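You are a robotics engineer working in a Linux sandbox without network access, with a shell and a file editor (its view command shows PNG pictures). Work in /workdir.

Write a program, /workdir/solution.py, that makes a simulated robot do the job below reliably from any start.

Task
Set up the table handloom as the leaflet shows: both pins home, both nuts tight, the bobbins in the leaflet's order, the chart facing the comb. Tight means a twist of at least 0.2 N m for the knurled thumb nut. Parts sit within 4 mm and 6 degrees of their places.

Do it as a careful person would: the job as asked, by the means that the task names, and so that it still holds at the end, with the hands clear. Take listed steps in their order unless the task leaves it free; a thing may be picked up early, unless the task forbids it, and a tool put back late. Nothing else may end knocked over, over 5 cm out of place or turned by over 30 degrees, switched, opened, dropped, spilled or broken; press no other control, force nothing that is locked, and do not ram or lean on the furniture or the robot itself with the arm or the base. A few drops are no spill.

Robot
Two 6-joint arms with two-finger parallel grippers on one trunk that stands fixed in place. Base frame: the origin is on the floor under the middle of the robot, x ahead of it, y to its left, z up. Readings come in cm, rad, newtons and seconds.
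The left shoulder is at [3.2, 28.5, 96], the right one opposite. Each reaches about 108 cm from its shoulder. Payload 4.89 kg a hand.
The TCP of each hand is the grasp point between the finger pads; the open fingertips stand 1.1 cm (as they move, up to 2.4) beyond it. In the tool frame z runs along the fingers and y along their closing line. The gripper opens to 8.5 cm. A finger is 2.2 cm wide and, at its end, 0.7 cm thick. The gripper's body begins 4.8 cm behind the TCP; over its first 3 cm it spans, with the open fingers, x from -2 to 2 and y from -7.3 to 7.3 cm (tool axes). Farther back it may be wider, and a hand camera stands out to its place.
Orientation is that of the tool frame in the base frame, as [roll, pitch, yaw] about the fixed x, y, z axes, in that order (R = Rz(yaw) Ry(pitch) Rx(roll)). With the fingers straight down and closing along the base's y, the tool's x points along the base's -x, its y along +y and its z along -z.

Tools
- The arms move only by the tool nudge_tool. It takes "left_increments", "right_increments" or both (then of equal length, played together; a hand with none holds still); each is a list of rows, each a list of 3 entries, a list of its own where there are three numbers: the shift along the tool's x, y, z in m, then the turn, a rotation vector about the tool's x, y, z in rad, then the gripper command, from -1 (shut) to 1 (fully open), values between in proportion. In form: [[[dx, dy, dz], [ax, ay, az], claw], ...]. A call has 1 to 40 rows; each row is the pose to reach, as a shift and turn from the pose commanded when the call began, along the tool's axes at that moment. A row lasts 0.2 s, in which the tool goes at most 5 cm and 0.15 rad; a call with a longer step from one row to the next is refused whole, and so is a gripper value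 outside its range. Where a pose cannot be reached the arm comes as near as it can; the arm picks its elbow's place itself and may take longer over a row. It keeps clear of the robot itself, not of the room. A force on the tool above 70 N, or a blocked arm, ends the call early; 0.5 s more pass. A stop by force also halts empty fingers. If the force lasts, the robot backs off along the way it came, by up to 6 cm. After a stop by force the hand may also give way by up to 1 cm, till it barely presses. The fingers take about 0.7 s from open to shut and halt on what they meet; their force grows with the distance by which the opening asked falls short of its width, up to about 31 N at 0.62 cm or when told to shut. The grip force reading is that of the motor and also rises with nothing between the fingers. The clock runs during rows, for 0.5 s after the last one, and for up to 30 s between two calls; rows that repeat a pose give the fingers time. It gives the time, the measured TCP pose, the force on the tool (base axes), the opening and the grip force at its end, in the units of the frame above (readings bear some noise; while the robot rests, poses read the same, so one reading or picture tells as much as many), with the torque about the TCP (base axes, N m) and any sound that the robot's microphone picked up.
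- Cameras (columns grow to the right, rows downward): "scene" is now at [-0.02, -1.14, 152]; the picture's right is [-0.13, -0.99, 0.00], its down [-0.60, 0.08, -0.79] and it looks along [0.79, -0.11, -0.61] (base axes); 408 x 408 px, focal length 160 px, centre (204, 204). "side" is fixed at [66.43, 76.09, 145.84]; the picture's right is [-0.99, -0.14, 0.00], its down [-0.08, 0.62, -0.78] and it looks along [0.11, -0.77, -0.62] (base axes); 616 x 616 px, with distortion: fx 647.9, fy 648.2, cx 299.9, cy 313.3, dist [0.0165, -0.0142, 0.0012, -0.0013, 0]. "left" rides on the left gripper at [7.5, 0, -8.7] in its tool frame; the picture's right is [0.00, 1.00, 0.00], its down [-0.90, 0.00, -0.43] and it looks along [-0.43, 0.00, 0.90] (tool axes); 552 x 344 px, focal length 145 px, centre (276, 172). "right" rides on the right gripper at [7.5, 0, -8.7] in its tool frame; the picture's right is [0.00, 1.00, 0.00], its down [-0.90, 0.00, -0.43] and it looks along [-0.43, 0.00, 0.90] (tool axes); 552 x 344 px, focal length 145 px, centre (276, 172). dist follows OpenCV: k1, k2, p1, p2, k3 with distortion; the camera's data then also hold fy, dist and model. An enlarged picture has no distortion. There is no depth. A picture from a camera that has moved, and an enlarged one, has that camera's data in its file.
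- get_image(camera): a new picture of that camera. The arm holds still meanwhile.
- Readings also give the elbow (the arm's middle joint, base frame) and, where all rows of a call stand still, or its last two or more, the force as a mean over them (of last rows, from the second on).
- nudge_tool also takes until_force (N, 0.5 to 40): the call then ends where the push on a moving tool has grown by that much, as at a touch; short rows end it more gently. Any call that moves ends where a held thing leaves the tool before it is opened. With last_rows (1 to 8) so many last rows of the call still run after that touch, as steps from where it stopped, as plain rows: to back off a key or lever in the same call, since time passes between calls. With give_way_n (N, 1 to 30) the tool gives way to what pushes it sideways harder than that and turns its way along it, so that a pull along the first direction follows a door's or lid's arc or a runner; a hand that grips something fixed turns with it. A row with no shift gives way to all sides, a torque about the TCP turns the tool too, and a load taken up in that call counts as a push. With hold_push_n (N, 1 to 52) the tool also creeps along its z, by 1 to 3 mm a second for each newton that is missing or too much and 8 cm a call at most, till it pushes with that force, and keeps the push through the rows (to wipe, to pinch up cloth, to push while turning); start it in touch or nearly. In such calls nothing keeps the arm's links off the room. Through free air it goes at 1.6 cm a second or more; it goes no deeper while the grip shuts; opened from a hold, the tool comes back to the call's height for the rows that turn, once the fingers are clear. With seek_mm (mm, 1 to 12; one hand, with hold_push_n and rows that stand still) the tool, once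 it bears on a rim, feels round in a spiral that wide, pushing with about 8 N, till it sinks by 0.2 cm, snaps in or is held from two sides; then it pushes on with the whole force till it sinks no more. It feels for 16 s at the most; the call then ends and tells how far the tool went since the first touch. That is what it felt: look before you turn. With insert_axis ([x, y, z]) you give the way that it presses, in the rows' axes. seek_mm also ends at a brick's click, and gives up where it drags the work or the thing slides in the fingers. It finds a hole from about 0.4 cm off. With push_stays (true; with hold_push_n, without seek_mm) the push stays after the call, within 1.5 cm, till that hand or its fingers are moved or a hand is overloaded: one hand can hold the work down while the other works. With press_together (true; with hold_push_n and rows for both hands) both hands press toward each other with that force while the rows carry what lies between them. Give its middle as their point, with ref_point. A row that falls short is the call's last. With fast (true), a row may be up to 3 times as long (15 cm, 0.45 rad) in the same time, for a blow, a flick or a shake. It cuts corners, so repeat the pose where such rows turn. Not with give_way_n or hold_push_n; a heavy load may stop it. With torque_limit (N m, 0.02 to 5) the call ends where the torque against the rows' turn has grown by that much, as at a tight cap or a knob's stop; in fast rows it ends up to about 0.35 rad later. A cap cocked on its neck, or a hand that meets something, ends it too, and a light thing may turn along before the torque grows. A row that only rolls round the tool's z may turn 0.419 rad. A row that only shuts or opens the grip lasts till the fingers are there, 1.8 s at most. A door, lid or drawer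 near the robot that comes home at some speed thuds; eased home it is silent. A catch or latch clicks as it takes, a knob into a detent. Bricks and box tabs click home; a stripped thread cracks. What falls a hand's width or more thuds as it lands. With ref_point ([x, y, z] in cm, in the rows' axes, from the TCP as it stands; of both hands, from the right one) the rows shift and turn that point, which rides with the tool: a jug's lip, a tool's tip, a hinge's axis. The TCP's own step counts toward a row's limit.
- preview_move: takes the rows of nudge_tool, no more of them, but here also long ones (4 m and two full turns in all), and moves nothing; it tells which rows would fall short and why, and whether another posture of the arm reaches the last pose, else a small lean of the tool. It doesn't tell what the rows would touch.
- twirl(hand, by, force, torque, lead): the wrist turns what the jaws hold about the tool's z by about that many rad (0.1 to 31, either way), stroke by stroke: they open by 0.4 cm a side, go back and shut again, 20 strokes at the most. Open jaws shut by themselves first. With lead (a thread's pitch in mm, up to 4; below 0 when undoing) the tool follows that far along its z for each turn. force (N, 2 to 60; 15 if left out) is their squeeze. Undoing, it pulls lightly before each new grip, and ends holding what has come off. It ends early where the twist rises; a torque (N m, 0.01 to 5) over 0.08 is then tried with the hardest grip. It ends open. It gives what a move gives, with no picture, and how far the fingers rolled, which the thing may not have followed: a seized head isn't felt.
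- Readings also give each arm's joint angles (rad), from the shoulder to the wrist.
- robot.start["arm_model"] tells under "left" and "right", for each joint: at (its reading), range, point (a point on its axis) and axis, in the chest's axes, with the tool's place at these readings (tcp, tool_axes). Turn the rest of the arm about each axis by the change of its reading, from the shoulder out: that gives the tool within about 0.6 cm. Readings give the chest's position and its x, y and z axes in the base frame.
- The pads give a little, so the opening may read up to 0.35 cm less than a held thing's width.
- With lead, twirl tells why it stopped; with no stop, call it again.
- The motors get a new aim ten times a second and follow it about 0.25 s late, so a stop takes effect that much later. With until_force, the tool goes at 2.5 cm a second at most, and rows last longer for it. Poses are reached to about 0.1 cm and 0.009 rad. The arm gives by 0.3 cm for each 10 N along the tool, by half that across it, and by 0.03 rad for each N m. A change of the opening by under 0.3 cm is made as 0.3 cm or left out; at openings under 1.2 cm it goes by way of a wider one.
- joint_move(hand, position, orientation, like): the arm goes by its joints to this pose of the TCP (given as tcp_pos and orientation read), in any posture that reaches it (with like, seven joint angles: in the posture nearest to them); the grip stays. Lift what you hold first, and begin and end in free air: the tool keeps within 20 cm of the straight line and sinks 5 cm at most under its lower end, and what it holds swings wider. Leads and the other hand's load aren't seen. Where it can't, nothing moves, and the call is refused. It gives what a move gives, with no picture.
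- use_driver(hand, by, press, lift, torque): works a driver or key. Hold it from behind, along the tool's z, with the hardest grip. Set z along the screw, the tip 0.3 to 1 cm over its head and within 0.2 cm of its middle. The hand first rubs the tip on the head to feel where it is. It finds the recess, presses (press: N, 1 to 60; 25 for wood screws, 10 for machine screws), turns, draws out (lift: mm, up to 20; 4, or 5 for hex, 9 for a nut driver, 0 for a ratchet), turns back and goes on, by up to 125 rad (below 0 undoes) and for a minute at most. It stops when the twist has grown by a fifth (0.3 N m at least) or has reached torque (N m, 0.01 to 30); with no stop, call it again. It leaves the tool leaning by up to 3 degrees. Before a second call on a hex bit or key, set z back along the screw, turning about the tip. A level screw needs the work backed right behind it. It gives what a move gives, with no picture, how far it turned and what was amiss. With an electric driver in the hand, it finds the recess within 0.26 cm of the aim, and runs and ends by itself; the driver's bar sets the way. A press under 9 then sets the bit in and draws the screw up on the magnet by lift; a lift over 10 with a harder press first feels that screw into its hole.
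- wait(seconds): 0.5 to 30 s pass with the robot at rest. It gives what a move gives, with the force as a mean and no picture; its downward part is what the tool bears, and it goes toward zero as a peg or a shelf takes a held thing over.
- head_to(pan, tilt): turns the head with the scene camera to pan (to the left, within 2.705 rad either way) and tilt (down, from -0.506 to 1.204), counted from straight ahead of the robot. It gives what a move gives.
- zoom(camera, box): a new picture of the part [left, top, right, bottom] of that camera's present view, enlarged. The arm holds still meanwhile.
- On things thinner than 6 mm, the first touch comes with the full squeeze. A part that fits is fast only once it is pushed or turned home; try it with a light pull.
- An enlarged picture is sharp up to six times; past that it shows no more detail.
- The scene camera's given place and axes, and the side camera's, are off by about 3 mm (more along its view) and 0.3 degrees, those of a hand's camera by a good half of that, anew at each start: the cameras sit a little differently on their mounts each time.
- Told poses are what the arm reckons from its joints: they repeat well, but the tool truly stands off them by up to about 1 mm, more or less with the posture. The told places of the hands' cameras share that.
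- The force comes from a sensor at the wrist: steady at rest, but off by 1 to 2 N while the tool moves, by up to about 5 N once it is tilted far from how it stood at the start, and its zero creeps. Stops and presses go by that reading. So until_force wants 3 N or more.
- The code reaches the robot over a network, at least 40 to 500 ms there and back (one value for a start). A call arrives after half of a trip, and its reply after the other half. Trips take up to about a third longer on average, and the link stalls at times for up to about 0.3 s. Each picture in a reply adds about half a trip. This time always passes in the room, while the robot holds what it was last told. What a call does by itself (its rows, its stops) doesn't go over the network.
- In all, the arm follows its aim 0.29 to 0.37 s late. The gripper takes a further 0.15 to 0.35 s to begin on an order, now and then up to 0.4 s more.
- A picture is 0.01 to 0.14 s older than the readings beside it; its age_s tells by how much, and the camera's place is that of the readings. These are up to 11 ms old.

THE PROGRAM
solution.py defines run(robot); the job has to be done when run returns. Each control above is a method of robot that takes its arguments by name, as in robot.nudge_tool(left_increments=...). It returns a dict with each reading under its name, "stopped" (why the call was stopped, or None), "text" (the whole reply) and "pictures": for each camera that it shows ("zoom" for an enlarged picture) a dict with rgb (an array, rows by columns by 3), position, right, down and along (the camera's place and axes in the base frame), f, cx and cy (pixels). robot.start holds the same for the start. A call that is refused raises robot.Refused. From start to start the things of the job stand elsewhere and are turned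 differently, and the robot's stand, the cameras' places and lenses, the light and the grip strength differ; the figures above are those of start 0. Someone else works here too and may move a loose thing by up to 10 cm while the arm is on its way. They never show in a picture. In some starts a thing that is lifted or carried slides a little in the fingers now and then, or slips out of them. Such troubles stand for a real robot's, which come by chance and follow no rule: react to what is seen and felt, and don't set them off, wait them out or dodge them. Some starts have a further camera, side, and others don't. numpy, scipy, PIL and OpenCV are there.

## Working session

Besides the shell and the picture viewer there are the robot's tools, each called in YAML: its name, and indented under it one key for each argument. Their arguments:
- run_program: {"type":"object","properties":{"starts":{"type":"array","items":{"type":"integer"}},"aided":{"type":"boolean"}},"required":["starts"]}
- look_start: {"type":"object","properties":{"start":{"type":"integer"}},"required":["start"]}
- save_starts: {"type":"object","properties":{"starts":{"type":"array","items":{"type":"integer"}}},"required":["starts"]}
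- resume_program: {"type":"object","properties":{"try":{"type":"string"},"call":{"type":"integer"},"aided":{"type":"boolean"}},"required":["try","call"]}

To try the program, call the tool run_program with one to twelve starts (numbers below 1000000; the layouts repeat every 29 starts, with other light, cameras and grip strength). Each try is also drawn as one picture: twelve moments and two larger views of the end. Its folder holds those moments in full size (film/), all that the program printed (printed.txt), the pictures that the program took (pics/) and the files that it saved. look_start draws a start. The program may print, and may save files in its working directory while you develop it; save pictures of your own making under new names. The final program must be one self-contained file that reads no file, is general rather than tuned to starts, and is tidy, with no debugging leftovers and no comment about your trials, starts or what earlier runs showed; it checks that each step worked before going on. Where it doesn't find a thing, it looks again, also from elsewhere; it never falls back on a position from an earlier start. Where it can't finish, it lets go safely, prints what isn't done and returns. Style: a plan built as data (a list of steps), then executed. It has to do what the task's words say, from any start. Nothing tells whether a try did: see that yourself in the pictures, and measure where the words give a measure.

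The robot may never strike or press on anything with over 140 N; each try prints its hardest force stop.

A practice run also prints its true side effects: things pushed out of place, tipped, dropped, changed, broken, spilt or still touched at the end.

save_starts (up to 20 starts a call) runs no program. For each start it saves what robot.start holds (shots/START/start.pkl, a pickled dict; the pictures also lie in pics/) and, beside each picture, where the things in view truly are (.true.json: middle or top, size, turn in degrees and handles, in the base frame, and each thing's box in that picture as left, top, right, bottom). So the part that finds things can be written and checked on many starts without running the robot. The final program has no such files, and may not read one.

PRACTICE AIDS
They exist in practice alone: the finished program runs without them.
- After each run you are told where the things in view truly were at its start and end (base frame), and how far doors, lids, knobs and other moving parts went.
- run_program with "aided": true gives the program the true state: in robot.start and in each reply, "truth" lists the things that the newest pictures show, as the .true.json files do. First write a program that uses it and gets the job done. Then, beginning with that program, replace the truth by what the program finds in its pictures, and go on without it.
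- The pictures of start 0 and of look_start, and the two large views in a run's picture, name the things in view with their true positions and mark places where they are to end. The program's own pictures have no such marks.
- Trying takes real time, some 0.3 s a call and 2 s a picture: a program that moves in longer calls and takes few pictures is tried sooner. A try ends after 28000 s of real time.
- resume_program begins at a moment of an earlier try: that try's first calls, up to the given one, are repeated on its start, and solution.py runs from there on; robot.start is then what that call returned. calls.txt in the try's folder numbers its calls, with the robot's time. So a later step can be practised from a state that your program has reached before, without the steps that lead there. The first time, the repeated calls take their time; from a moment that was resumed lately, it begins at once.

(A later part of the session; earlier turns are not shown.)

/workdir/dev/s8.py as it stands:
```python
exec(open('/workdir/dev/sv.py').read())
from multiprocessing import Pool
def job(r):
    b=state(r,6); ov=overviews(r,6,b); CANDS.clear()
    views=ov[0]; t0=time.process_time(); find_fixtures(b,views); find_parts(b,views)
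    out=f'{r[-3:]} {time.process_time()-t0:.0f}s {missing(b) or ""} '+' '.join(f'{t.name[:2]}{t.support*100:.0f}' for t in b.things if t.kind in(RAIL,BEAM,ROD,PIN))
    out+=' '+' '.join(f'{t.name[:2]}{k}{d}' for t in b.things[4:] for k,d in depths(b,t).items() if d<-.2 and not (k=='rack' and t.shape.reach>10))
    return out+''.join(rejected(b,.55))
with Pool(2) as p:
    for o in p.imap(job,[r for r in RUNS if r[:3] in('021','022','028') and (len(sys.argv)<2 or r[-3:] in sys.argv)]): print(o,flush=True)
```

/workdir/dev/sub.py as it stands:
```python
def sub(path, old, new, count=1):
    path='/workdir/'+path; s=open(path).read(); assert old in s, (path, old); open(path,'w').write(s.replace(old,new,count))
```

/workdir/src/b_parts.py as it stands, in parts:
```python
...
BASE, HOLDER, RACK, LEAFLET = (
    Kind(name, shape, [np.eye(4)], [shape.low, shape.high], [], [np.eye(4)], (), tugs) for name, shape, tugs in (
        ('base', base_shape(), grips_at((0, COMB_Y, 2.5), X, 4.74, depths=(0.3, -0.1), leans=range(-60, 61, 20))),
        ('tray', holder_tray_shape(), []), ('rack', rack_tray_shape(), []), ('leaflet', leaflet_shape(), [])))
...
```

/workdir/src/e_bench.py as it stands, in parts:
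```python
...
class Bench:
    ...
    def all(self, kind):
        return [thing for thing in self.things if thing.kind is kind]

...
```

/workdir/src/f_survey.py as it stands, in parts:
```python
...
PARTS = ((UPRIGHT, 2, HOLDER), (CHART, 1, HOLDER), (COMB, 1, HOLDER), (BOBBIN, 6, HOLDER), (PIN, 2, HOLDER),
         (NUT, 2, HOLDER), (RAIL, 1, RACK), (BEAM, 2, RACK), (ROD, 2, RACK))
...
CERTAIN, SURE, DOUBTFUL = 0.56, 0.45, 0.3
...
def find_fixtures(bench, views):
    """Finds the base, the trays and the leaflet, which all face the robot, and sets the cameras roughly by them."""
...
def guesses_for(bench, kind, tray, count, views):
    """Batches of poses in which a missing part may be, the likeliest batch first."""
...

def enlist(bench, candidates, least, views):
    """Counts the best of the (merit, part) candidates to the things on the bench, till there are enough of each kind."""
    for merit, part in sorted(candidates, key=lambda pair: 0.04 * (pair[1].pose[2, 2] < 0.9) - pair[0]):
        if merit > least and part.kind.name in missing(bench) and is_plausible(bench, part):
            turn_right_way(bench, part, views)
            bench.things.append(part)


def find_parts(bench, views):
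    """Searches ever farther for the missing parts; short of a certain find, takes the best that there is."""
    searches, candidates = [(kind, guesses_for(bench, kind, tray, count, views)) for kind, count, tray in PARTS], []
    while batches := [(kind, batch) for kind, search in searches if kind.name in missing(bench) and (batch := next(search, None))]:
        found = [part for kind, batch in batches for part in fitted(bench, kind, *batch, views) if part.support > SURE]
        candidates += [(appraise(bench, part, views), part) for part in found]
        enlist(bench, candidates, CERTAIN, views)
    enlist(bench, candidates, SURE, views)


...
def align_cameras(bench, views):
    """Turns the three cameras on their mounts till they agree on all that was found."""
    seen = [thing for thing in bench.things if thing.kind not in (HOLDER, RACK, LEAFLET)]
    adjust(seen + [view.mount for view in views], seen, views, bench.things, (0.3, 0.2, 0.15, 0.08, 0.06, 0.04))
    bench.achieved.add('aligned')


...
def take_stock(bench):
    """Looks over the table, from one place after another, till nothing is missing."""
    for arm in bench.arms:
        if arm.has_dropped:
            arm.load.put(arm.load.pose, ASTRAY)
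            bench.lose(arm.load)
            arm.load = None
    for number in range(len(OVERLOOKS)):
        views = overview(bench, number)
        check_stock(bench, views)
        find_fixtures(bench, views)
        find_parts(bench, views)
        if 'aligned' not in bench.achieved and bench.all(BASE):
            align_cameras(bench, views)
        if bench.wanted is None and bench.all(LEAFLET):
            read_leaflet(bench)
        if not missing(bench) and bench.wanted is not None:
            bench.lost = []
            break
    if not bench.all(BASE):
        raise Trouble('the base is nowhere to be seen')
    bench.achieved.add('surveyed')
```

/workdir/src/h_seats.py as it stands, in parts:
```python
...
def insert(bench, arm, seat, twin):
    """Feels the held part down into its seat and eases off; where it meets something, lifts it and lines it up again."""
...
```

View /tmp/o.png

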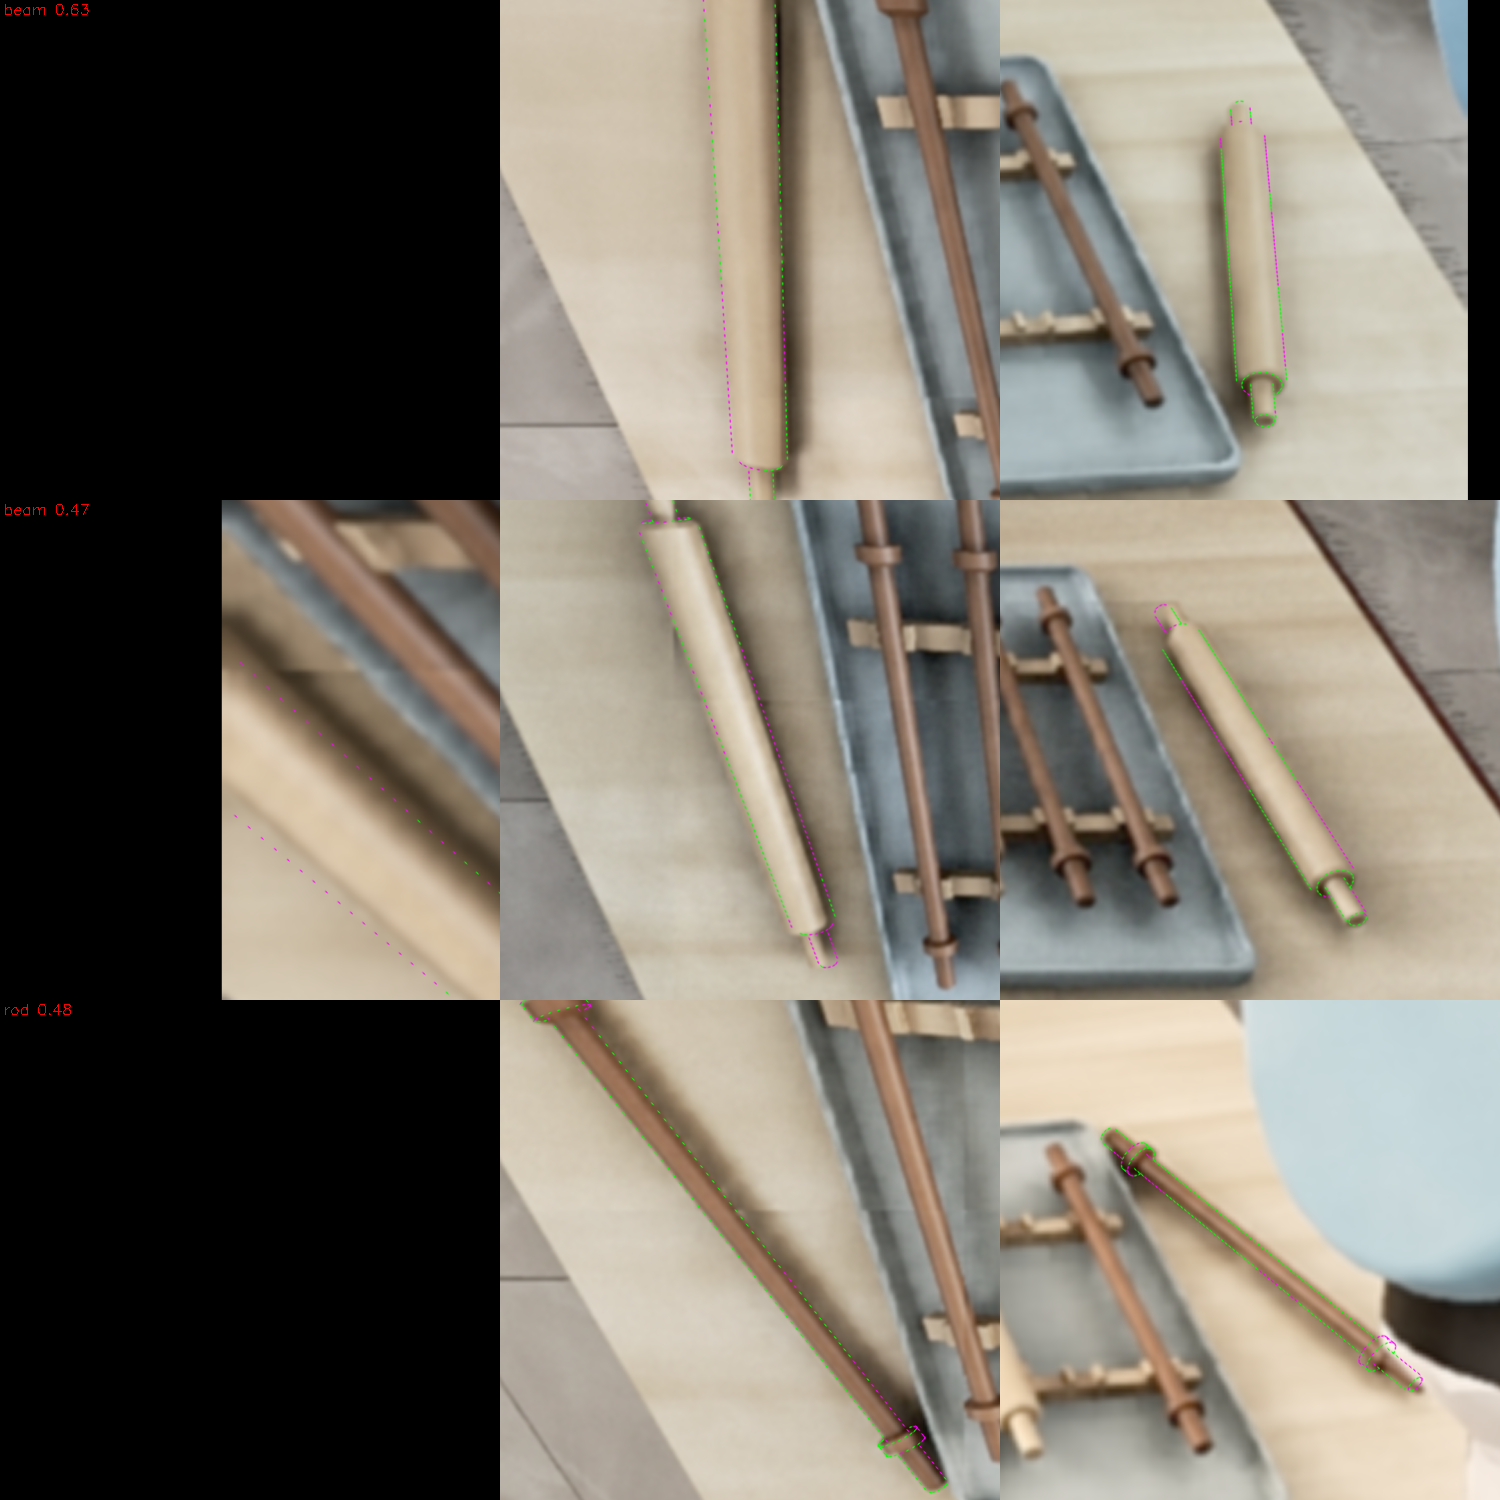

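```bash
cd /workdir && python3 - <<'EOF'
import sys; sys.path.insert(0,'dev')
from sub import sub
sub('src/f_survey.py','''def find_parts(bench, views):
    """Searches ever farther for the missing parts; short of a certain find, takes the best that there is."""
    searches, candidates = [(kind, guesses_for(bench, kind, tray, count, views)) for kind, count, tray in PARTS], []
''','''def find_parts(bench, views, rounds=None, least=SURE):
    """Searches ever farther for the missing parts; short of a certain find, takes the best that there is."""
    searches = [(kind, itertools.islice(guesses_for(bench, kind, tray, count, views), rounds)) for kind, count, tray in PARTS]
    candidates = []
''')
sub('src/f_survey.py',"    enlist(bench, candidates, SURE, views)\n","    enlist(bench, candidates, least, views)\n")
sub('src/f_survey.py','''    """Turns the three cameras on their mounts till they agree on all that was found."""
''','''    """Turns the three cameras on their mounts till they agree on the parts that are found at a first glance."""
    find_parts(bench, views, 2, CERTAIN)
''')
sub('src/f_survey.py','''        find_parts(bench, views)
        if 'aligned' not in bench.achieved and bench.all(BASE):
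            align_cameras(bench, views)
''','''        if 'aligned' not in bench.achieved and bench.all(BASE):
            align_cameras(bench, views)
        find_parts(bench, views)
''')
sub('dev/s8.py',"find_fixtures(b,views); find_parts(b,views)","find_fixtures(b,views); align_cameras(b,views); find_parts(b,views)")
EOF
OMP_NUM_THREADS=1 OPENBLAS_NUM_THREADS=1 timeout 578 python3 dev/s8.py
```

```text
204 23s  be80 he75 pi76 ro76 pi72 be71 ro57 betable-0.21
205 24s  be67 pi71 pi71 he75 ro75 ro69 be73 
207 24s  he78 be76 be81 pi75 ro78 ro75 pi75 
208 23s  ro76 pi78 pi73 be81 be76 ro79 he71 
     x nut m0.56 s0.58/8.1 [73.6 29.7 75.7] tilt0 [0.16 0.29 0.89] {'bobbi': -1.04}
209 26s  ro75 he73 pi70 be71 ro70 pi65 be65 
211 26s  pi79 be82 he79 pi77 be83 ro81 ro80 
212 25s  he74 pi71 ro74 ro64 pi77 be71 be70 
213 24s  he71 pi71 ro75 pi69 be69 be69 ro68 
214 33s  pi72 he75 ro64 pi68 be71 ro73 be69 
215 26s  he73 ro78 pi72 be75 pi78 be73 ro69 
216 27s  ro79 be79 he78 ro78 pi76 pi73 be63 
223 25s  he73 pi71 pi72 be75 be77 ro74 ro63 
304 25s  he77 be78 ro78 pi77 be57 pi69 ro69 
305 26s  he74 pi75 pi71 ro77 be79 be77 ro68 
     x beam m0.58 s0.58/5.9 [ 74.4 -38.6  76. ] tilt4 [0.12 0.12 0.86] {'rack': -0.62, 'rod': -0.9}
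306 28s  he74 ro75 be73 pi78 be73 pi70 ro69 
307 24s  pi77 pi80 be77 ro72 be74 ro77 he72 
308 26s  ro71 he74 be68 be72 ro70 pi70 pi70 
309 24s  he76 ro80 ro69 be72 pi67 pi71 be71 
311 24s  pi75 pi78 be79 be74 he76 ro73 ro74 
312 24s  pi75 pi72 he76 be76 ro73 ro69 be72 uptray-0.24
313 24s  pi82 pi78 ro77 be78 ro73 be79 he74 
314 24s  he79 ro78 be75 pi70 pi69 ro68 be76 
     x pin m0.57 s0.57/5.2 [75.7 38.8 75.4] tilt0 [0.11 0.14 0.86] {'tray': -0.58, 'chart': -0.47}
315 24s  be72 ro76 pi73 ro76 pi70 he69 be70 
316 24s  he76 be76 ro75 be73 pi70 ro72 pi70 
317 25s  pi79 pi75 he76 ro77 be74 ro60 be73 
318 26s  ro77 be81 ro77 he74 pi72 pi67 be69 chtray-0.23 cotray-0.24
319 25s  he78 pi80 pi76 ro78 be78 ro75 be76 
320 27s  ro76 pi74 pi70 ro73 he71 be72 be66 
321 25s  ro78 pi72 he74 ro79 be76 pi74 be76 
322 28s  pi68 be76 he71 ro76 pi69 be70 ro73 chtray-0.21
323 25s  pi79 pi78 be85 ro79 he79 be75 ro77 
     x beam m0.57 s0.57/6.1 [ 77.7 -34.2  75.9] tilt1 [0.12 0.13 0.85] {'rack': -0.67, 'rod': -0.96}
324 26s  be82 pi81 ro79 be76 pi74 ro76 he74 
325 27s  ro79 be78 ro78 pi76 he75 pi73 be71 
326 26s  pi72 pi69 he74 be73 ro71 ro71 be74 
340 27s  pi79 pi73 he75 ro67 be74 ro74 be71 uptray-0.25 uptray-0.22
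342 28s  pi80 pi71 he73 be75 ro77 be66 ro69 
```

```bash
cd /workdir && ls && wc -l src/*.py && ls dev runs | head -100
```

```text
bak
dev
old
pics
runs
shots
solution.py
src
start0
v
  206 src/a_geometry.py
  246 src/b_parts.py
  317 src/c_vision.py
  141 src/d_arm.py
  222 src/e_bench.py
  276 src/f_survey.py
  252 src/g_handling.py
  242 src/h_seats.py
  122 src/i_plan.py
 2024 total
dev:
L
base.py
build.py
collect1.py
collect2.py
d2.py
d3.py
d4.py
d5.py
d6.py
debug.py
dry.py
exp1.py
exp2.py
exp3.py
fake.py
full.py
geo.py
h1.py
h2.py
l5.pkl
lib.py
mont.py
probe2.py
probe_lib.py
r1.py
r5.pkl
s1.py
s2.py
s3.py
s4.py
s5.py
s6.py
s7.py
s8.py
stub0.py
sub.py
summ.py
summ.txt
sv.py
t1.py
t2.py
t3.py
t4.py
t5.py
t6.py
t7.py
t8.py
t9.py
upto.py
v.py
x.py

runs:
003_start0
004_start0
005_start0
006_start0
007_start0
008_start0
009_start0
010_start0
011_start0
012_start0
013_start0
014_start0
015_start116
015_start117
015_start118
015_start119
016_start0
016_start20
016_start26
016_start7
017_start0
017_start16
017_start20
017_start7
018_start0
019_start0
019_start20
019_start3
019_start7
020_start20
021_start204
021_start205
021_start207
021_start208
021_start209
021_start211
021_start212
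021_start213
021_start214
021_start215
021_start216
021_start223
022_start304
022_start305
022_start306
```

```bash
cd /workdir && cat src/a_geometry.py src/b_parts.py
```

```text
import functools
import heapq
import itertools
import math
from collections import Counter, namedtuple

import cv2
import numpy as np
from scipy.optimize import linear_sum_assignment
from scipy.spatial import ConvexHull
from scipy.spatial.transform import Rotation

X, Y, Z = np.eye(3)


class Trouble(Exception):
    """Something did not go as planned; the step may be tried again."""


# ---------------------------------------------------------------- rigid motions (cm, degrees)

def rigid(place=(0, 0, 0), axes=np.eye(3)):
    pose = np.eye(4)
    pose[:3, :3], pose[:3, 3] = axes, place
    return pose


def shift(x=0.0, y=0.0, z=0.0):
    return rigid((x, y, z))


def turn(axis, degrees):
    return rigid(axes=Rotation.from_rotvec(unit(axis) * math.radians(degrees)).as_matrix())


def unit(vector):
    return vector / np.maximum(np.linalg.norm(vector, axis=-1, keepdims=True), 1e-12)


def inverse(pose):
    return rigid(-pose[:3, :3].T @ pose[:3, 3], pose[:3, :3].T)


def carry(pose, points):
    return np.asarray(points, float) @ pose[:3, :3].T + pose[:3, 3]


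def from_twist(twist):
    return rigid(twist[:3], Rotation.from_rotvec(twist[3:]).as_matrix())


def to_twist(pose):
    return np.r_[pose[:3, 3], Rotation.from_matrix(pose[:3, :3]).as_rotvec()]


def blend(first, second, share):
    return first @ from_twist(share * to_twist(inverse(first) @ second))


def swing(start, end):
    """The least turn that takes one direction to another."""
    return turn(np.cross(start, end) + 1e-9 * crosswise(unit(start))[0], angle_between(start, end))


def gap_between(first, second):
    """Distance (cm) and angle (degrees) between two poses."""
    twist = to_twist(inverse(first) @ second)
    return np.linalg.norm(twist[:3]), math.degrees(np.linalg.norm(twist[3:]))


def angle_between(first, second):
    return math.degrees(math.acos(np.clip(unit(first) @ unit(second), -1, 1)))


def heading(vector):
    return math.degrees(math.atan2(vector[1], vector[0]))


def crosswise(axis):
    """Two unit vectors square to the axis and to each other."""
    first = unit(np.cross(axis, np.where(np.abs(axis[..., :1]) < 0.8, X, Y)))
    return first, np.cross(axis, first)


# ---------------------------------------------------------------- shapes

class Shape:
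    """A rigid thing made of convex pieces, with the edges that a camera can see on it."""

    def __init__(self, spacing=0.3):
        self.spacing = spacing
        self.pieces, self.skin = [], []
        self.creases, self.lines, self.rings = [], [], []

    def along(self, start, end):
        count = max(1, round(np.linalg.norm(end - start) / self.spacing))
        return start + np.outer((np.arange(count) + 0.5) / count, end - start)

    def solid(self, corners, edged=True):
        hull = ConvexHull(corners)
        self.pieces.append(np.unique(hull.equations.round(5), axis=0))
        self.skin += [hull.points, hull.points.mean(0)]
        for face, others in enumerate(hull.neighbors):
            for other in others[others > face]:
                flatness = hull.equations[face, :3] @ hull.equations[other, :3]
                start, end = hull.points[np.intersect1d(hull.simplices[face], hull.simplices[other])]
                if flatness < 0.999:
                    self.skin.append(self.along(start, end)[1::2])
                if edged and flatness < 0.94:
                    self.creases += [np.r_[point, unit(end - start)] for point in self.along(start, end)]
        return self

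    def box(self, xs, ys, zs, edged=True):
        return self.solid(list(itertools.product(xs, ys, zs)), edged)

    def slab(self, xs, outline, edged=True):
        """An outline in y and z, drawn out along x."""
        return self.solid([(x, y, z) for x in xs for y, z in outline], edged)

    def line(self, start, end):
        start, end = np.array([start, end], float)
        self.lines += [np.r_[point, unit(end - start)] for point in self.along(start, end)]

    def loop(self, corners):
        for start, end in itertools.pairwise(corners + corners[:1]):
            self.line(start, end)
        return self

    def circle(self, middle, axis, radius, store=None):
        first, second = crosswise(axis)
        count = max(10, round(2 * math.pi * radius / self.spacing))
        for angle in np.arange(count) * 2 * math.pi / count:
            out = first * math.cos(angle) + second * math.sin(angle)
            (self.lines if store is None else store).append(np.r_[middle + radius * out, np.cross(axis, out)])
        return self

    def round(self, origin, axis, profile, rims=()):
        """A turned piece; the profile lists (place along the axis, radius), rims picks its sharp rows."""
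        first, second = crosswise(axis)
        spokes = [first * math.cos(a) + second * math.sin(a) for a in np.arange(12) * math.pi / 6]
        self.solid([origin + at * axis + radius * spoke for at, radius in profile for spoke in spokes], False)
        for start, end in itertools.pairwise(np.array(profile, float)):
            if end[0] - start[0] > 0.25:
                slope = (end[1] - start[1]) / (end[0] - start[0])
                self.rings += [np.r_[origin + at * axis, axis, radius, slope] for at, radius in self.along(start, end)]
        for row in rims:
            self.circle(origin + profile[row][0] * axis, axis, profile[row][1], self.creases)
        return self

    def finish(self):
        faces = max(len(piece) for piece in self.pieces)
        self.planes = np.array([np.pad(piece, ((0, faces - len(piece)), (0, 0)), 'edge') for piece in self.pieces])
        self.skin = np.vstack(self.skin)
        self.low, self.high = self.skin.min(0), self.skin.max(0)
        self.middle = (self.low + self.high) / 2
        self.reach = np.linalg.norm(self.skin - self.middle, axis=1).max()
        scatter = np.random.default_rng(0).uniform(self.low, self.high, (2000, 3))
        self.core = scatter[self.clearance(scatter) < -0.12][:150]
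        creases = np.reshape(self.creases, (-1, 6))
        first, second = crosswise(creases[:, 3:])
        buried = sum(self.clearance(creases[:, :3] + 0.06 * (first * math.cos(a) + second * math.sin(a))) < 0
                     for a in (np.arange(16) + 0.5) * math.pi / 8)
        self.edges = np.vstack([creases[(buried < 8) | ((buried > 8) & (buried < 15))], np.reshape(self.lines, (-1, 6))])
        self.rings = np.reshape(self.rings, (-1, 8))
        return self

    def clearance(self, points):
        """About how far each point lies outside the shape; below zero inside it."""
        return (self.planes[..., :3] @ points.T + self.planes[..., 3:]).max(1).min(0)

    def room(self, other, pose, enough):
        """The room, up to enough, between the shape and another that stands at this pose in its frame."""
        middle = carry(pose, other.middle)
        if np.linalg.norm(middle - np.clip(middle, self.low, self.high)) > other.reach + enough:
            return enough
        for body, points in ((self, carry(pose, other.skin)), (other, carry(inverse(pose), self.skin))):
            near = points[((points > body.low - enough) & (points < body.high + enough)).all(1)]
            enough = min(enough, body.clearance(near).min(initial=enough))
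        return enough

    def hides(self, points, eye):
        """Which points the shape covers for an eye, all in the shape's own frame."""
        rays = eye - points
        nearest = np.clip(((self.middle - points) * rays).sum(1) / (rays ** 2).sum(1), 0, 1)
        near = np.linalg.norm(points + nearest[:, None] * rays - self.middle, axis=1) < self.reach
        height = self.planes[..., :3] @ points[near].T + self.planes[..., 3:] + 0.015
        rate = self.planes[..., :3] @ rays[near].T + 1e-9
        crossing = -height / rate
        enter, leave = np.where(rate < 0, crossing, 0).max(1), np.where(rate > 0, crossing, 1).min(1)
        near[near] = (np.maximum(enter, 0) < np.minimum(leave, 1)).any(0)
        return near

    def outline(self, eye):
        """Points and directions of the edges and the round silhouettes seen from the eye."""
        middle, axis, radius, slope = np.split(self.rings, [3, 6, 7], axis=1)
        height = ((eye - middle) * axis).sum(1, keepdims=True)
        across = eye - middle - height * axis
        cosine = (radius + slope * height) / np.linalg.norm(across, axis=1, keepdims=True)
        sine = np.sqrt(np.clip(1 - cosine ** 2, 0, 1))
        found = [self.edges]
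        for side in (-1, 1):
            out = cosine * unit(across) + side * sine * np.cross(axis, unit(across))
            found.append(np.hstack([middle + radius * out, unit(axis + slope * out)])[sine[:, 0] > 0.3])
        found = np.vstack(found)
        found = found[~self.hides(found[:, :3], eye)]
        return found[:, :3], found[:, 3:]


# ---------------------------------------------------------------- the kit
# Loom frame: origin under the middle of the base, x to the weaver's right, y to the back, z up.

POST_X, PLATE_TOP, SOCKET_TOP, SOCKET_FACE, SLOT_TOP, PIN_Z = 10.5, 1.8, 5.2, 2.58, 3.0, 3.38
COMB_Y, CHART_Y = -5.69, 5.69
POST_LENGTH, STUD_LENGTH, HOOK_Y, HOOK_SEATS = 20.0, 2.2, 2.08, (6.2, 11.6, 16.6)
PIN_HEAD, PIN_SHANK = 2.4, 5.6
RAIL_THICKNESS, PEG_LENGTH, PEG_XS = 1.2, 2.4, (-7.5, -4.5, -1.5, 1.5, 4.5, 7.5)
NUT_RADIUS, NUT_HEIGHT, BOBBIN_RADIUS, BOBBIN_HEIGHT = 1.3, 1.8, 1.2, 3.6
SQUARE = ((-1, -1), (1, -1), (1, 1), (-1, 1))


def add_pocket(shape, x, y, inner, wall, foot, top):
    """Four walls round an opening whose mouth is chamfered."""
    outer = np.add(inner, wall)
    for side in (-1, 1):
        cuts = [[(side * near, foot), (side * far, foot), (side * far, top), (side * (near + 0.22), top),
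                 (side * near, top - 0.25)] for near, far in zip(inner, outer)]
        shape.solid([(x + a, y + b, z) for a, z in cuts[0] for b in (-outer[1], outer[1])], False)
        shape.solid([(x + a, y + b, z) for b, z in cuts[1] for a in (-inner[0], inner[0])], False)
    for half, z in ((outer, top), (outer, foot), (inner, top - 0.25)):
        shape.loop([(x + a * half[0], y + b * half[1], z) for a, b in SQUARE])
    for a, b in SQUARE:
        shape.line((x + a * outer[0], y + b * outer[1], foot), (x + a * outer[0], y + b * outer[1], top))


def base_shape():
    shape = Shape(0.4).box((-13.43, 13.43), (-7.14, 7.14), (0.05, PLATE_TOP - 0.05))
    for x in (-POST_X, POST_X):
        add_pocket(shape, x, 0, (0.82, 1.52), 1.0, PLATE_TOP - 0.05, SOCKET_TOP)
        for y in (-2.53, 2.53):
            shape.loop([(x + a * 0.46, y, PIN_Z + b * 0.46) for a, b in SQUARE])
    add_pocket(shape, 0, COMB_Y, (1.87, 0.37), 0.5, PLATE_TOP - 0.05, SLOT_TOP)
    add_pocket(shape, 0, CHART_Y, (4.1, 0.26), 0.5, PLATE_TOP - 0.05, SLOT_TOP)
    return shape.finish()


def upright_shape():
    shape = Shape(0.4).box((-0.79, 0.79), (-1.49, 1.49), (0, POST_LENGTH))
    bracket = ((1.49, -1.4), (3.3, -0.6), (3.3, 0), (1.49, 0))
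    lip = ((2.66, 0), (3.3, 0), (3.3, 1.3), (3.0, 1.3), (2.66, 0.9))
    for side, z in [(-1, seat) for seat in HOOK_SEATS] + [(1, HOOK_SEATS[1])]:
        for outline in (bracket, lip):
            shape.slab((-0.79, 0.79), [(side * y, z + up) for y, up in outline])
    return shape.round(POST_LENGTH * Z, Z, [(0, 0.29), (STUD_LENGTH - 0.1, 0.29), (STUD_LENGTH, 0.2)], [2]).finish()


def pin_shape():
    """The pin points along y; its origin is in the middle of the head's shoulder."""
    shape = Shape(0.2).box((-0.77, 0.77), (-PIN_HEAD, 0), (-0.77, 0.77))
    sections = ((0, 0.41), (PIN_SHANK - 0.2, 0.41), (PIN_SHANK, 0.22))
    return shape.solid([(a * half, y, b * half) for y, half in sections for a, b in SQUARE]).finish()


def comb_shape():
    shape = Shape(0.2).box((-1.8, 1.8), (-0.3, 0.3), (0, 3.2))
    return shape.round(0 * Z, Z, [(3.2, 0.6), (4.1, 0.8), (7.75, 0.8), (8.35, 0.5)], [3]).finish()


def chart_shape():
    """The printed face looks along -y."""
    shape = Shape(0.3).box((-3.98, 3.98), (-0.2, 0.2), (0, 10))
    for wide, high in ((3.5, 3.93), (2.47, 2.92)):
        shape.loop([(a * wide, -0.2, 5.63 + b * high) for a, b in SQUARE])
    return shape.loop([(0.93 * (a + b), -0.2, 5.63 + 0.93 * (a - b)) for a, b in SQUARE]).finish()


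def spindle(shape):
    return shape.round(0 * X, X, [(-11.9, 0.42), (-11.8, 0.5), (11.8, 0.5), (11.9, 0.42)], [0, 3])


def beam_shape():
    profile = [(-9.55, 0.9), (-9.32, 1.125), (9.32, 1.125), (9.55, 0.9)]
    return spindle(Shape(0.3)).round(0 * X, X, profile, [0, 3]).finish()


def rod_shape():
    shape = spindle(Shape(0.3))
    for start in (-9.55, 9.0):
        shape.round(0 * X, X, [(start, 0.9), (start + 0.55, 0.9)], [0, 1])
    return shape.finish()


def rail_shape():
    shape = Shape(0.3).box((-POST_X, POST_X), (-1.27, 1.27), (0, RAIL_THICKNESS))
    for x in (-POST_X, POST_X):
        shape.round(x * X, Z, [(0, 1.55), (RAIL_THICKNESS, 1.55)], [0, 1])
        shape.circle(x * X + RAIL_THICKNESS * Z, Z, 0.36)
    for x in PEG_XS:
        shape.round(x * X + RAIL_THICKNESS * Z, Z, [(0, 0.3), (PEG_LENGTH - 0.35, 0.3), (PEG_LENGTH, 0.15)], [2])
    return shape.finish()


def nut_shape():
    return Shape(0.15).round(0 * Z, Z, [(0, NUT_RADIUS), (NUT_HEIGHT, NUT_RADIUS)], [0, 1]).finish()


def bobbin_shape():
    shape = Shape(0.2).round(0 * Z, Z, [(0, BOBBIN_RADIUS), (BOBBIN_HEIGHT, BOBBIN_RADIUS)], [0, 1])
    return shape.circle(BOBBIN_HEIGHT * Z, Z, 0.48).circle(0 * Z, Z, 0.48).finish()


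TRAY_FLOOR, TRAY_RIM, RACK_TOP = 0.6, 1.4, 1.6


def tray(xs, ys):
    shape = Shape(0.6).box(xs, ys, (0, TRAY_FLOOR), False)
    for side, inward in ((0, 0.5), (1, -0.5)):
        shape.box((xs[side], xs[side] + inward), ys, (0, TRAY_RIM), False)
        shape.box(xs, (ys[side], ys[side] + inward), (0, TRAY_RIM), False)
        for z in (0.1, TRAY_RIM):
            shape.line((xs[side], ys[0] + 2, z), (xs[side], ys[1] - 2, z))
            shape.line((xs[0] + 2, ys[side], z), (xs[1] - 2, ys[side], z))
    return shape


POCKETS = (('upright', 4.5, 16.23), ('upright', -8.5, 16.23), ('comb', 7.5, 7.73), ('chart', -6.03, 7.73))


def holder_tray_shape():
    """The tray of the small parts, with pockets for those that stand on end."""
    shape = tray((-13.4, 13.45), (-10.3, 20.55))
    sizes = {'upright': ((0.85, 1.55), 0.95, 2), 'comb': ((1.87, 0.37), 0.5, 1.2), 'chart': ((4.1, 0.26), 0.5, 1.2)}
    for name, x, y in POCKETS:
        inner, wall, height = sizes[name]
        add_pocket(shape, x, y, inner, wall, TRAY_FLOOR, TRAY_FLOOR + height)
    return shape.finish()


def rack_tray_shape():
    """The tray of the long parts, which lie along y between the lugs of two bars."""
    shape = tray((-15, 11.95), (-15.35, 15.35))
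    for y in (-6, 6):
        shape.box((-13.5, 10.5), (y - 0.5, y + 0.5), (TRAY_FLOOR, RACK_TOP))
        shape.box((-6.6, 9.5), (y - 0.45, y + 0.45), (RACK_TOP + 0.1, RACK_TOP + 0.6), False)
    return shape.finish()


def on_sheet(x, y):
    """A point of the leaflet's leaning sheet, from the middle of its lower edge."""
    return (x, 0.5 * y, 0.7 + 0.866 * y)


def on_plan(x, y):
    """Where a point of the loom is drawn in the leaflet's view from above."""
    return on_sheet(15.15 + x / 3, 4.5 + y / 3)


def leaflet_shape():
    shape = Shape(1.2).slab((-21, 21), [on_sheet(0, 0)[1:], on_sheet(0, 29.7)[1:], (18, 0), (0, 0)], False)
    shape.loop([on_sheet(21 * a, 14.85 * (1 + b)) for a, b in SQUARE])
    shape.spacing = 0.3
    return shape.loop([on_plan(13.43 * a, 7.2 * b) for a, b in SQUARE]).finish()


# ---------------------------------------------------------------- kinds of things: how they lie and can be held
# Twins are the turns that leave a thing as it was; tugs are grips that will do to slide it, but not to lift it.
# Tints are those of its stuff, from full light to shade.

WIDEST = 8.5
Grip = namedtuple('Grip', 'pose width cost press', defaults=[0.0])
Kind = namedtuple('Kind', 'name shape twins keys grips rests tints tugs', defaults=[(), ()])
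PALE_WOOD = ((0.04, 0.07), (0.08, 0.12), (0.13, 0.18))
DARK_WOOD = ((0.16, 0.13), (0.22, 0.2))
BRASS = ((0.15, 0.35), (0.18, 0.44))


def fingertip(gap):
    """How far the fingertips stand beyond the TCP."""
    return math.sqrt(5.715 ** 2 - (gap / 2 - 0.49) ** 2) - 3.3


def grips_at(point, closing, width, cost=0.0, depths=(1.0, 0.5), leans=range(0, 360, 15)):
    """Tool poses that shut on a point of a part, from all round the closing line and to several depths."""
    found = []
    for across, lean, (rank, depth) in itertools.product((closing, -closing), leans, enumerate(depths)):
        ahead = carry(turn(closing, lean), X if closing[2] else -Z)
        axes = np.column_stack([np.cross(across, ahead), across, ahead])
        found.append(Grip(rigid(point, axes) @ shift(z=depth - fingertip(width)), width, cost + 0.3 * rank))
    return found


def spins(axis, step):
    return [turn(axis, angle) for angle in range(0, 360, step)]


def spindle_kind(name, shape, tints, width, depths, tugs=()):
    twins = [end @ spin for end in spins(Z, 180) for spin in spins(X, 15)]
    grips = [grip for x in (0, 3.2, 6.5) for grip in grips_at(x * X, Y, width, x / 8, depths, (0, -20, 20, -40, 40))]
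    return Kind(name, shape, twins, [-11.9 * X, 11.9 * X], grips, [np.eye(4)], tints,
                [*grips_at(10.9 * X, Y, 1.0, 0, (0.6, 0.3, 0.15), (0,)), *tugs])


def rail_grips(x):
    """Across the head rail's width; for a rail that has rolled over, across its corners or by an edge."""
    middle, cost, tilts = np.array([x, 0, RAIL_THICKNESS / 2]), x / 6, (0, -20, 20)
    grips = grips_at(middle, Y, 2.54, cost, (1.2, 0.8, 0.4), tilts + (-40, 40, 160, 180, 200))
    for roll in (-25, 25):
        grips += [grip._replace(pose=shift(*middle) @ turn(X, roll) @ grip.pose)
                  for grip in grips_at(0 * X, Y, 2.7, cost + 2, (0.7, 0.4), np.add(tilts, 180))]
    for roll in (-90, 90):
        grips += [grip._replace(pose=shift(*middle) @ turn(X, roll) @ grip.pose)
                  for grip in grips_at(0.95 * Z, Y, RAIL_THICKNESS, cost + 1, (0.5,), tilts)]
    return grips


SHALLOW = (0.1, -0.25)
UPRIGHT = Kind('upright', upright_shape(), [np.eye(4)], [0 * Z, POST_LENGTH * Z, 3 * Y],
               grips_at(17.4 * Z, X, 1.6) + grips_at(18.4 * Z, X, 1.6, 0.6) + grips_at(14 * Z, X, 1.6, 1)
               + grips_at(19.2 * Z, Y, 3, 1.5) + grips_at(14.05 * Z, Y, 3, 1.5) + grips_at(8.85 * Z, Y, 3, 2)
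               + grips_at(14.05 * Z, Y, 3, 3, SHALLOW),
               [np.eye(4), turn(Y, 90), turn(Y, -90)], PALE_WOOD)
PIN = Kind('pin', pin_shape(), spins(Y, 90), [-PIN_HEAD * Y, PIN_SHANK * Y],
           grips_at(-1.45 * Y, X, 1.6, depths=(0.6, 0.3, 0), leans=np.arange(-60, 61, 7.5))
           + [grip for y in (1.5, 3, 4.5) for grip in grips_at(y * Y, X, 0.82, 3 + y / 5, (0.4, 0.15), (0,))]
           + grips_at(1.6 * Y, Y, PIN_HEAD + PIN_SHANK, 5, (0.4, 0.15), (0, -15, 15)), [np.eye(4)], PALE_WOOD)
COMB = Kind('comb', comb_shape(), spins(Z, 180), [-1.8 * X, 1.8 * X, 8 * Z],
            grips_at(5.8 * Z, X, 1.6) + grips_at(5.8 * Z, Y, 1.6, 0.2) + grips_at(6.8 * Z, X, 1.6, 0.6)
            + grips_at(6 * Z, X, 1.6, 2, SHALLOW),
            [np.eye(4), turn(X, 90)], DARK_WOOD)
CHART = Kind('chart', chart_shape(), [np.eye(4)], [-4 * X, 4 * X, 10 * Z],
             [grip for x in (0, -2.6, 2.6) for grip in grips_at((x, 0, 8.4), Y, 0.4, abs(x) / 8, (2, 1.2, 0.5))]
             + grips_at(8.6 * Z, X, 7.96, 5, (1.0,)) + grips_at(4.5 * Z, X, 7.96, 6, (0.5, 0.09), (-90, 90)),
             [np.eye(4), turn(X, 90), turn(X, -90)])
BEAM = spindle_kind('beam', beam_shape(), PALE_WOOD, 2.2, (1.3, 0.8, 0.5))
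ROD = spindle_kind('rod', rod_shape(), DARK_WOOD, 1.0, (1.1, 0.75, 0.5, 0.3),
                   [grip._replace(press=0.25) for grip in grips_at((9.275, 0, 0.9), X, 0.55, 1, (0.28,), (0,))])
RAIL = Kind('head rail', rail_shape(), spins(Z, 180), [-POST_X * X, POST_X * X, 3 * Z],
            [grip for x in (0, 3, 6) for grip in rail_grips(x)], [turn(X, roll) for roll in (0, 90, 120, 150, 180)],
            DARK_WOOD, grips_at((1.5, 0, 2.6), Y, 0.6, leans=(0, -20, 20)))
NUT = Kind('nut', nut_shape(), spins(Z, 15), [0 * Z, NUT_HEIGHT * Z],
           grips_at(0.9 * Z, Y, 2.6, depths=(0.5, 0.2, -0.1)), [np.eye(4), turn(X, 90)], BRASS)
BOBBIN = Kind('bobbin', bobbin_shape(), spins(Z, 15), [0 * Z, BOBBIN_HEIGHT * Z],
              grips_at(2.2 * Z, Y, 2.4, depths=(1.4, 0.9, 0.5, 0.2)), [np.eye(4), turn(X, 90)])
BASE, HOLDER, RACK, LEAFLET = (
    Kind(name, shape, [np.eye(4)], [shape.low, shape.high], [], [np.eye(4)], (), tugs) for name, shape, tugs in (
        ('base', base_shape(), grips_at((0, COMB_Y, 2.5), X, 4.74, depths=(0.3, -0.1), leans=range(-60, 61, 20))),
        ('tray', holder_tray_shape(), []), ('rack', rack_tray_shape(), []), ('leaflet', leaflet_shape(), [])))


def misplacement(kind, pose, goal):
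    """How far a thing's ends lie from where they belong, whichever way round it lies."""
    keys = np.column_stack([kind.keys, np.ones(len(kind.keys))]).T
    return np.linalg.norm((pose @ np.array(kind.twins) - goal) @ keys, axis=1).max(1).min()
```

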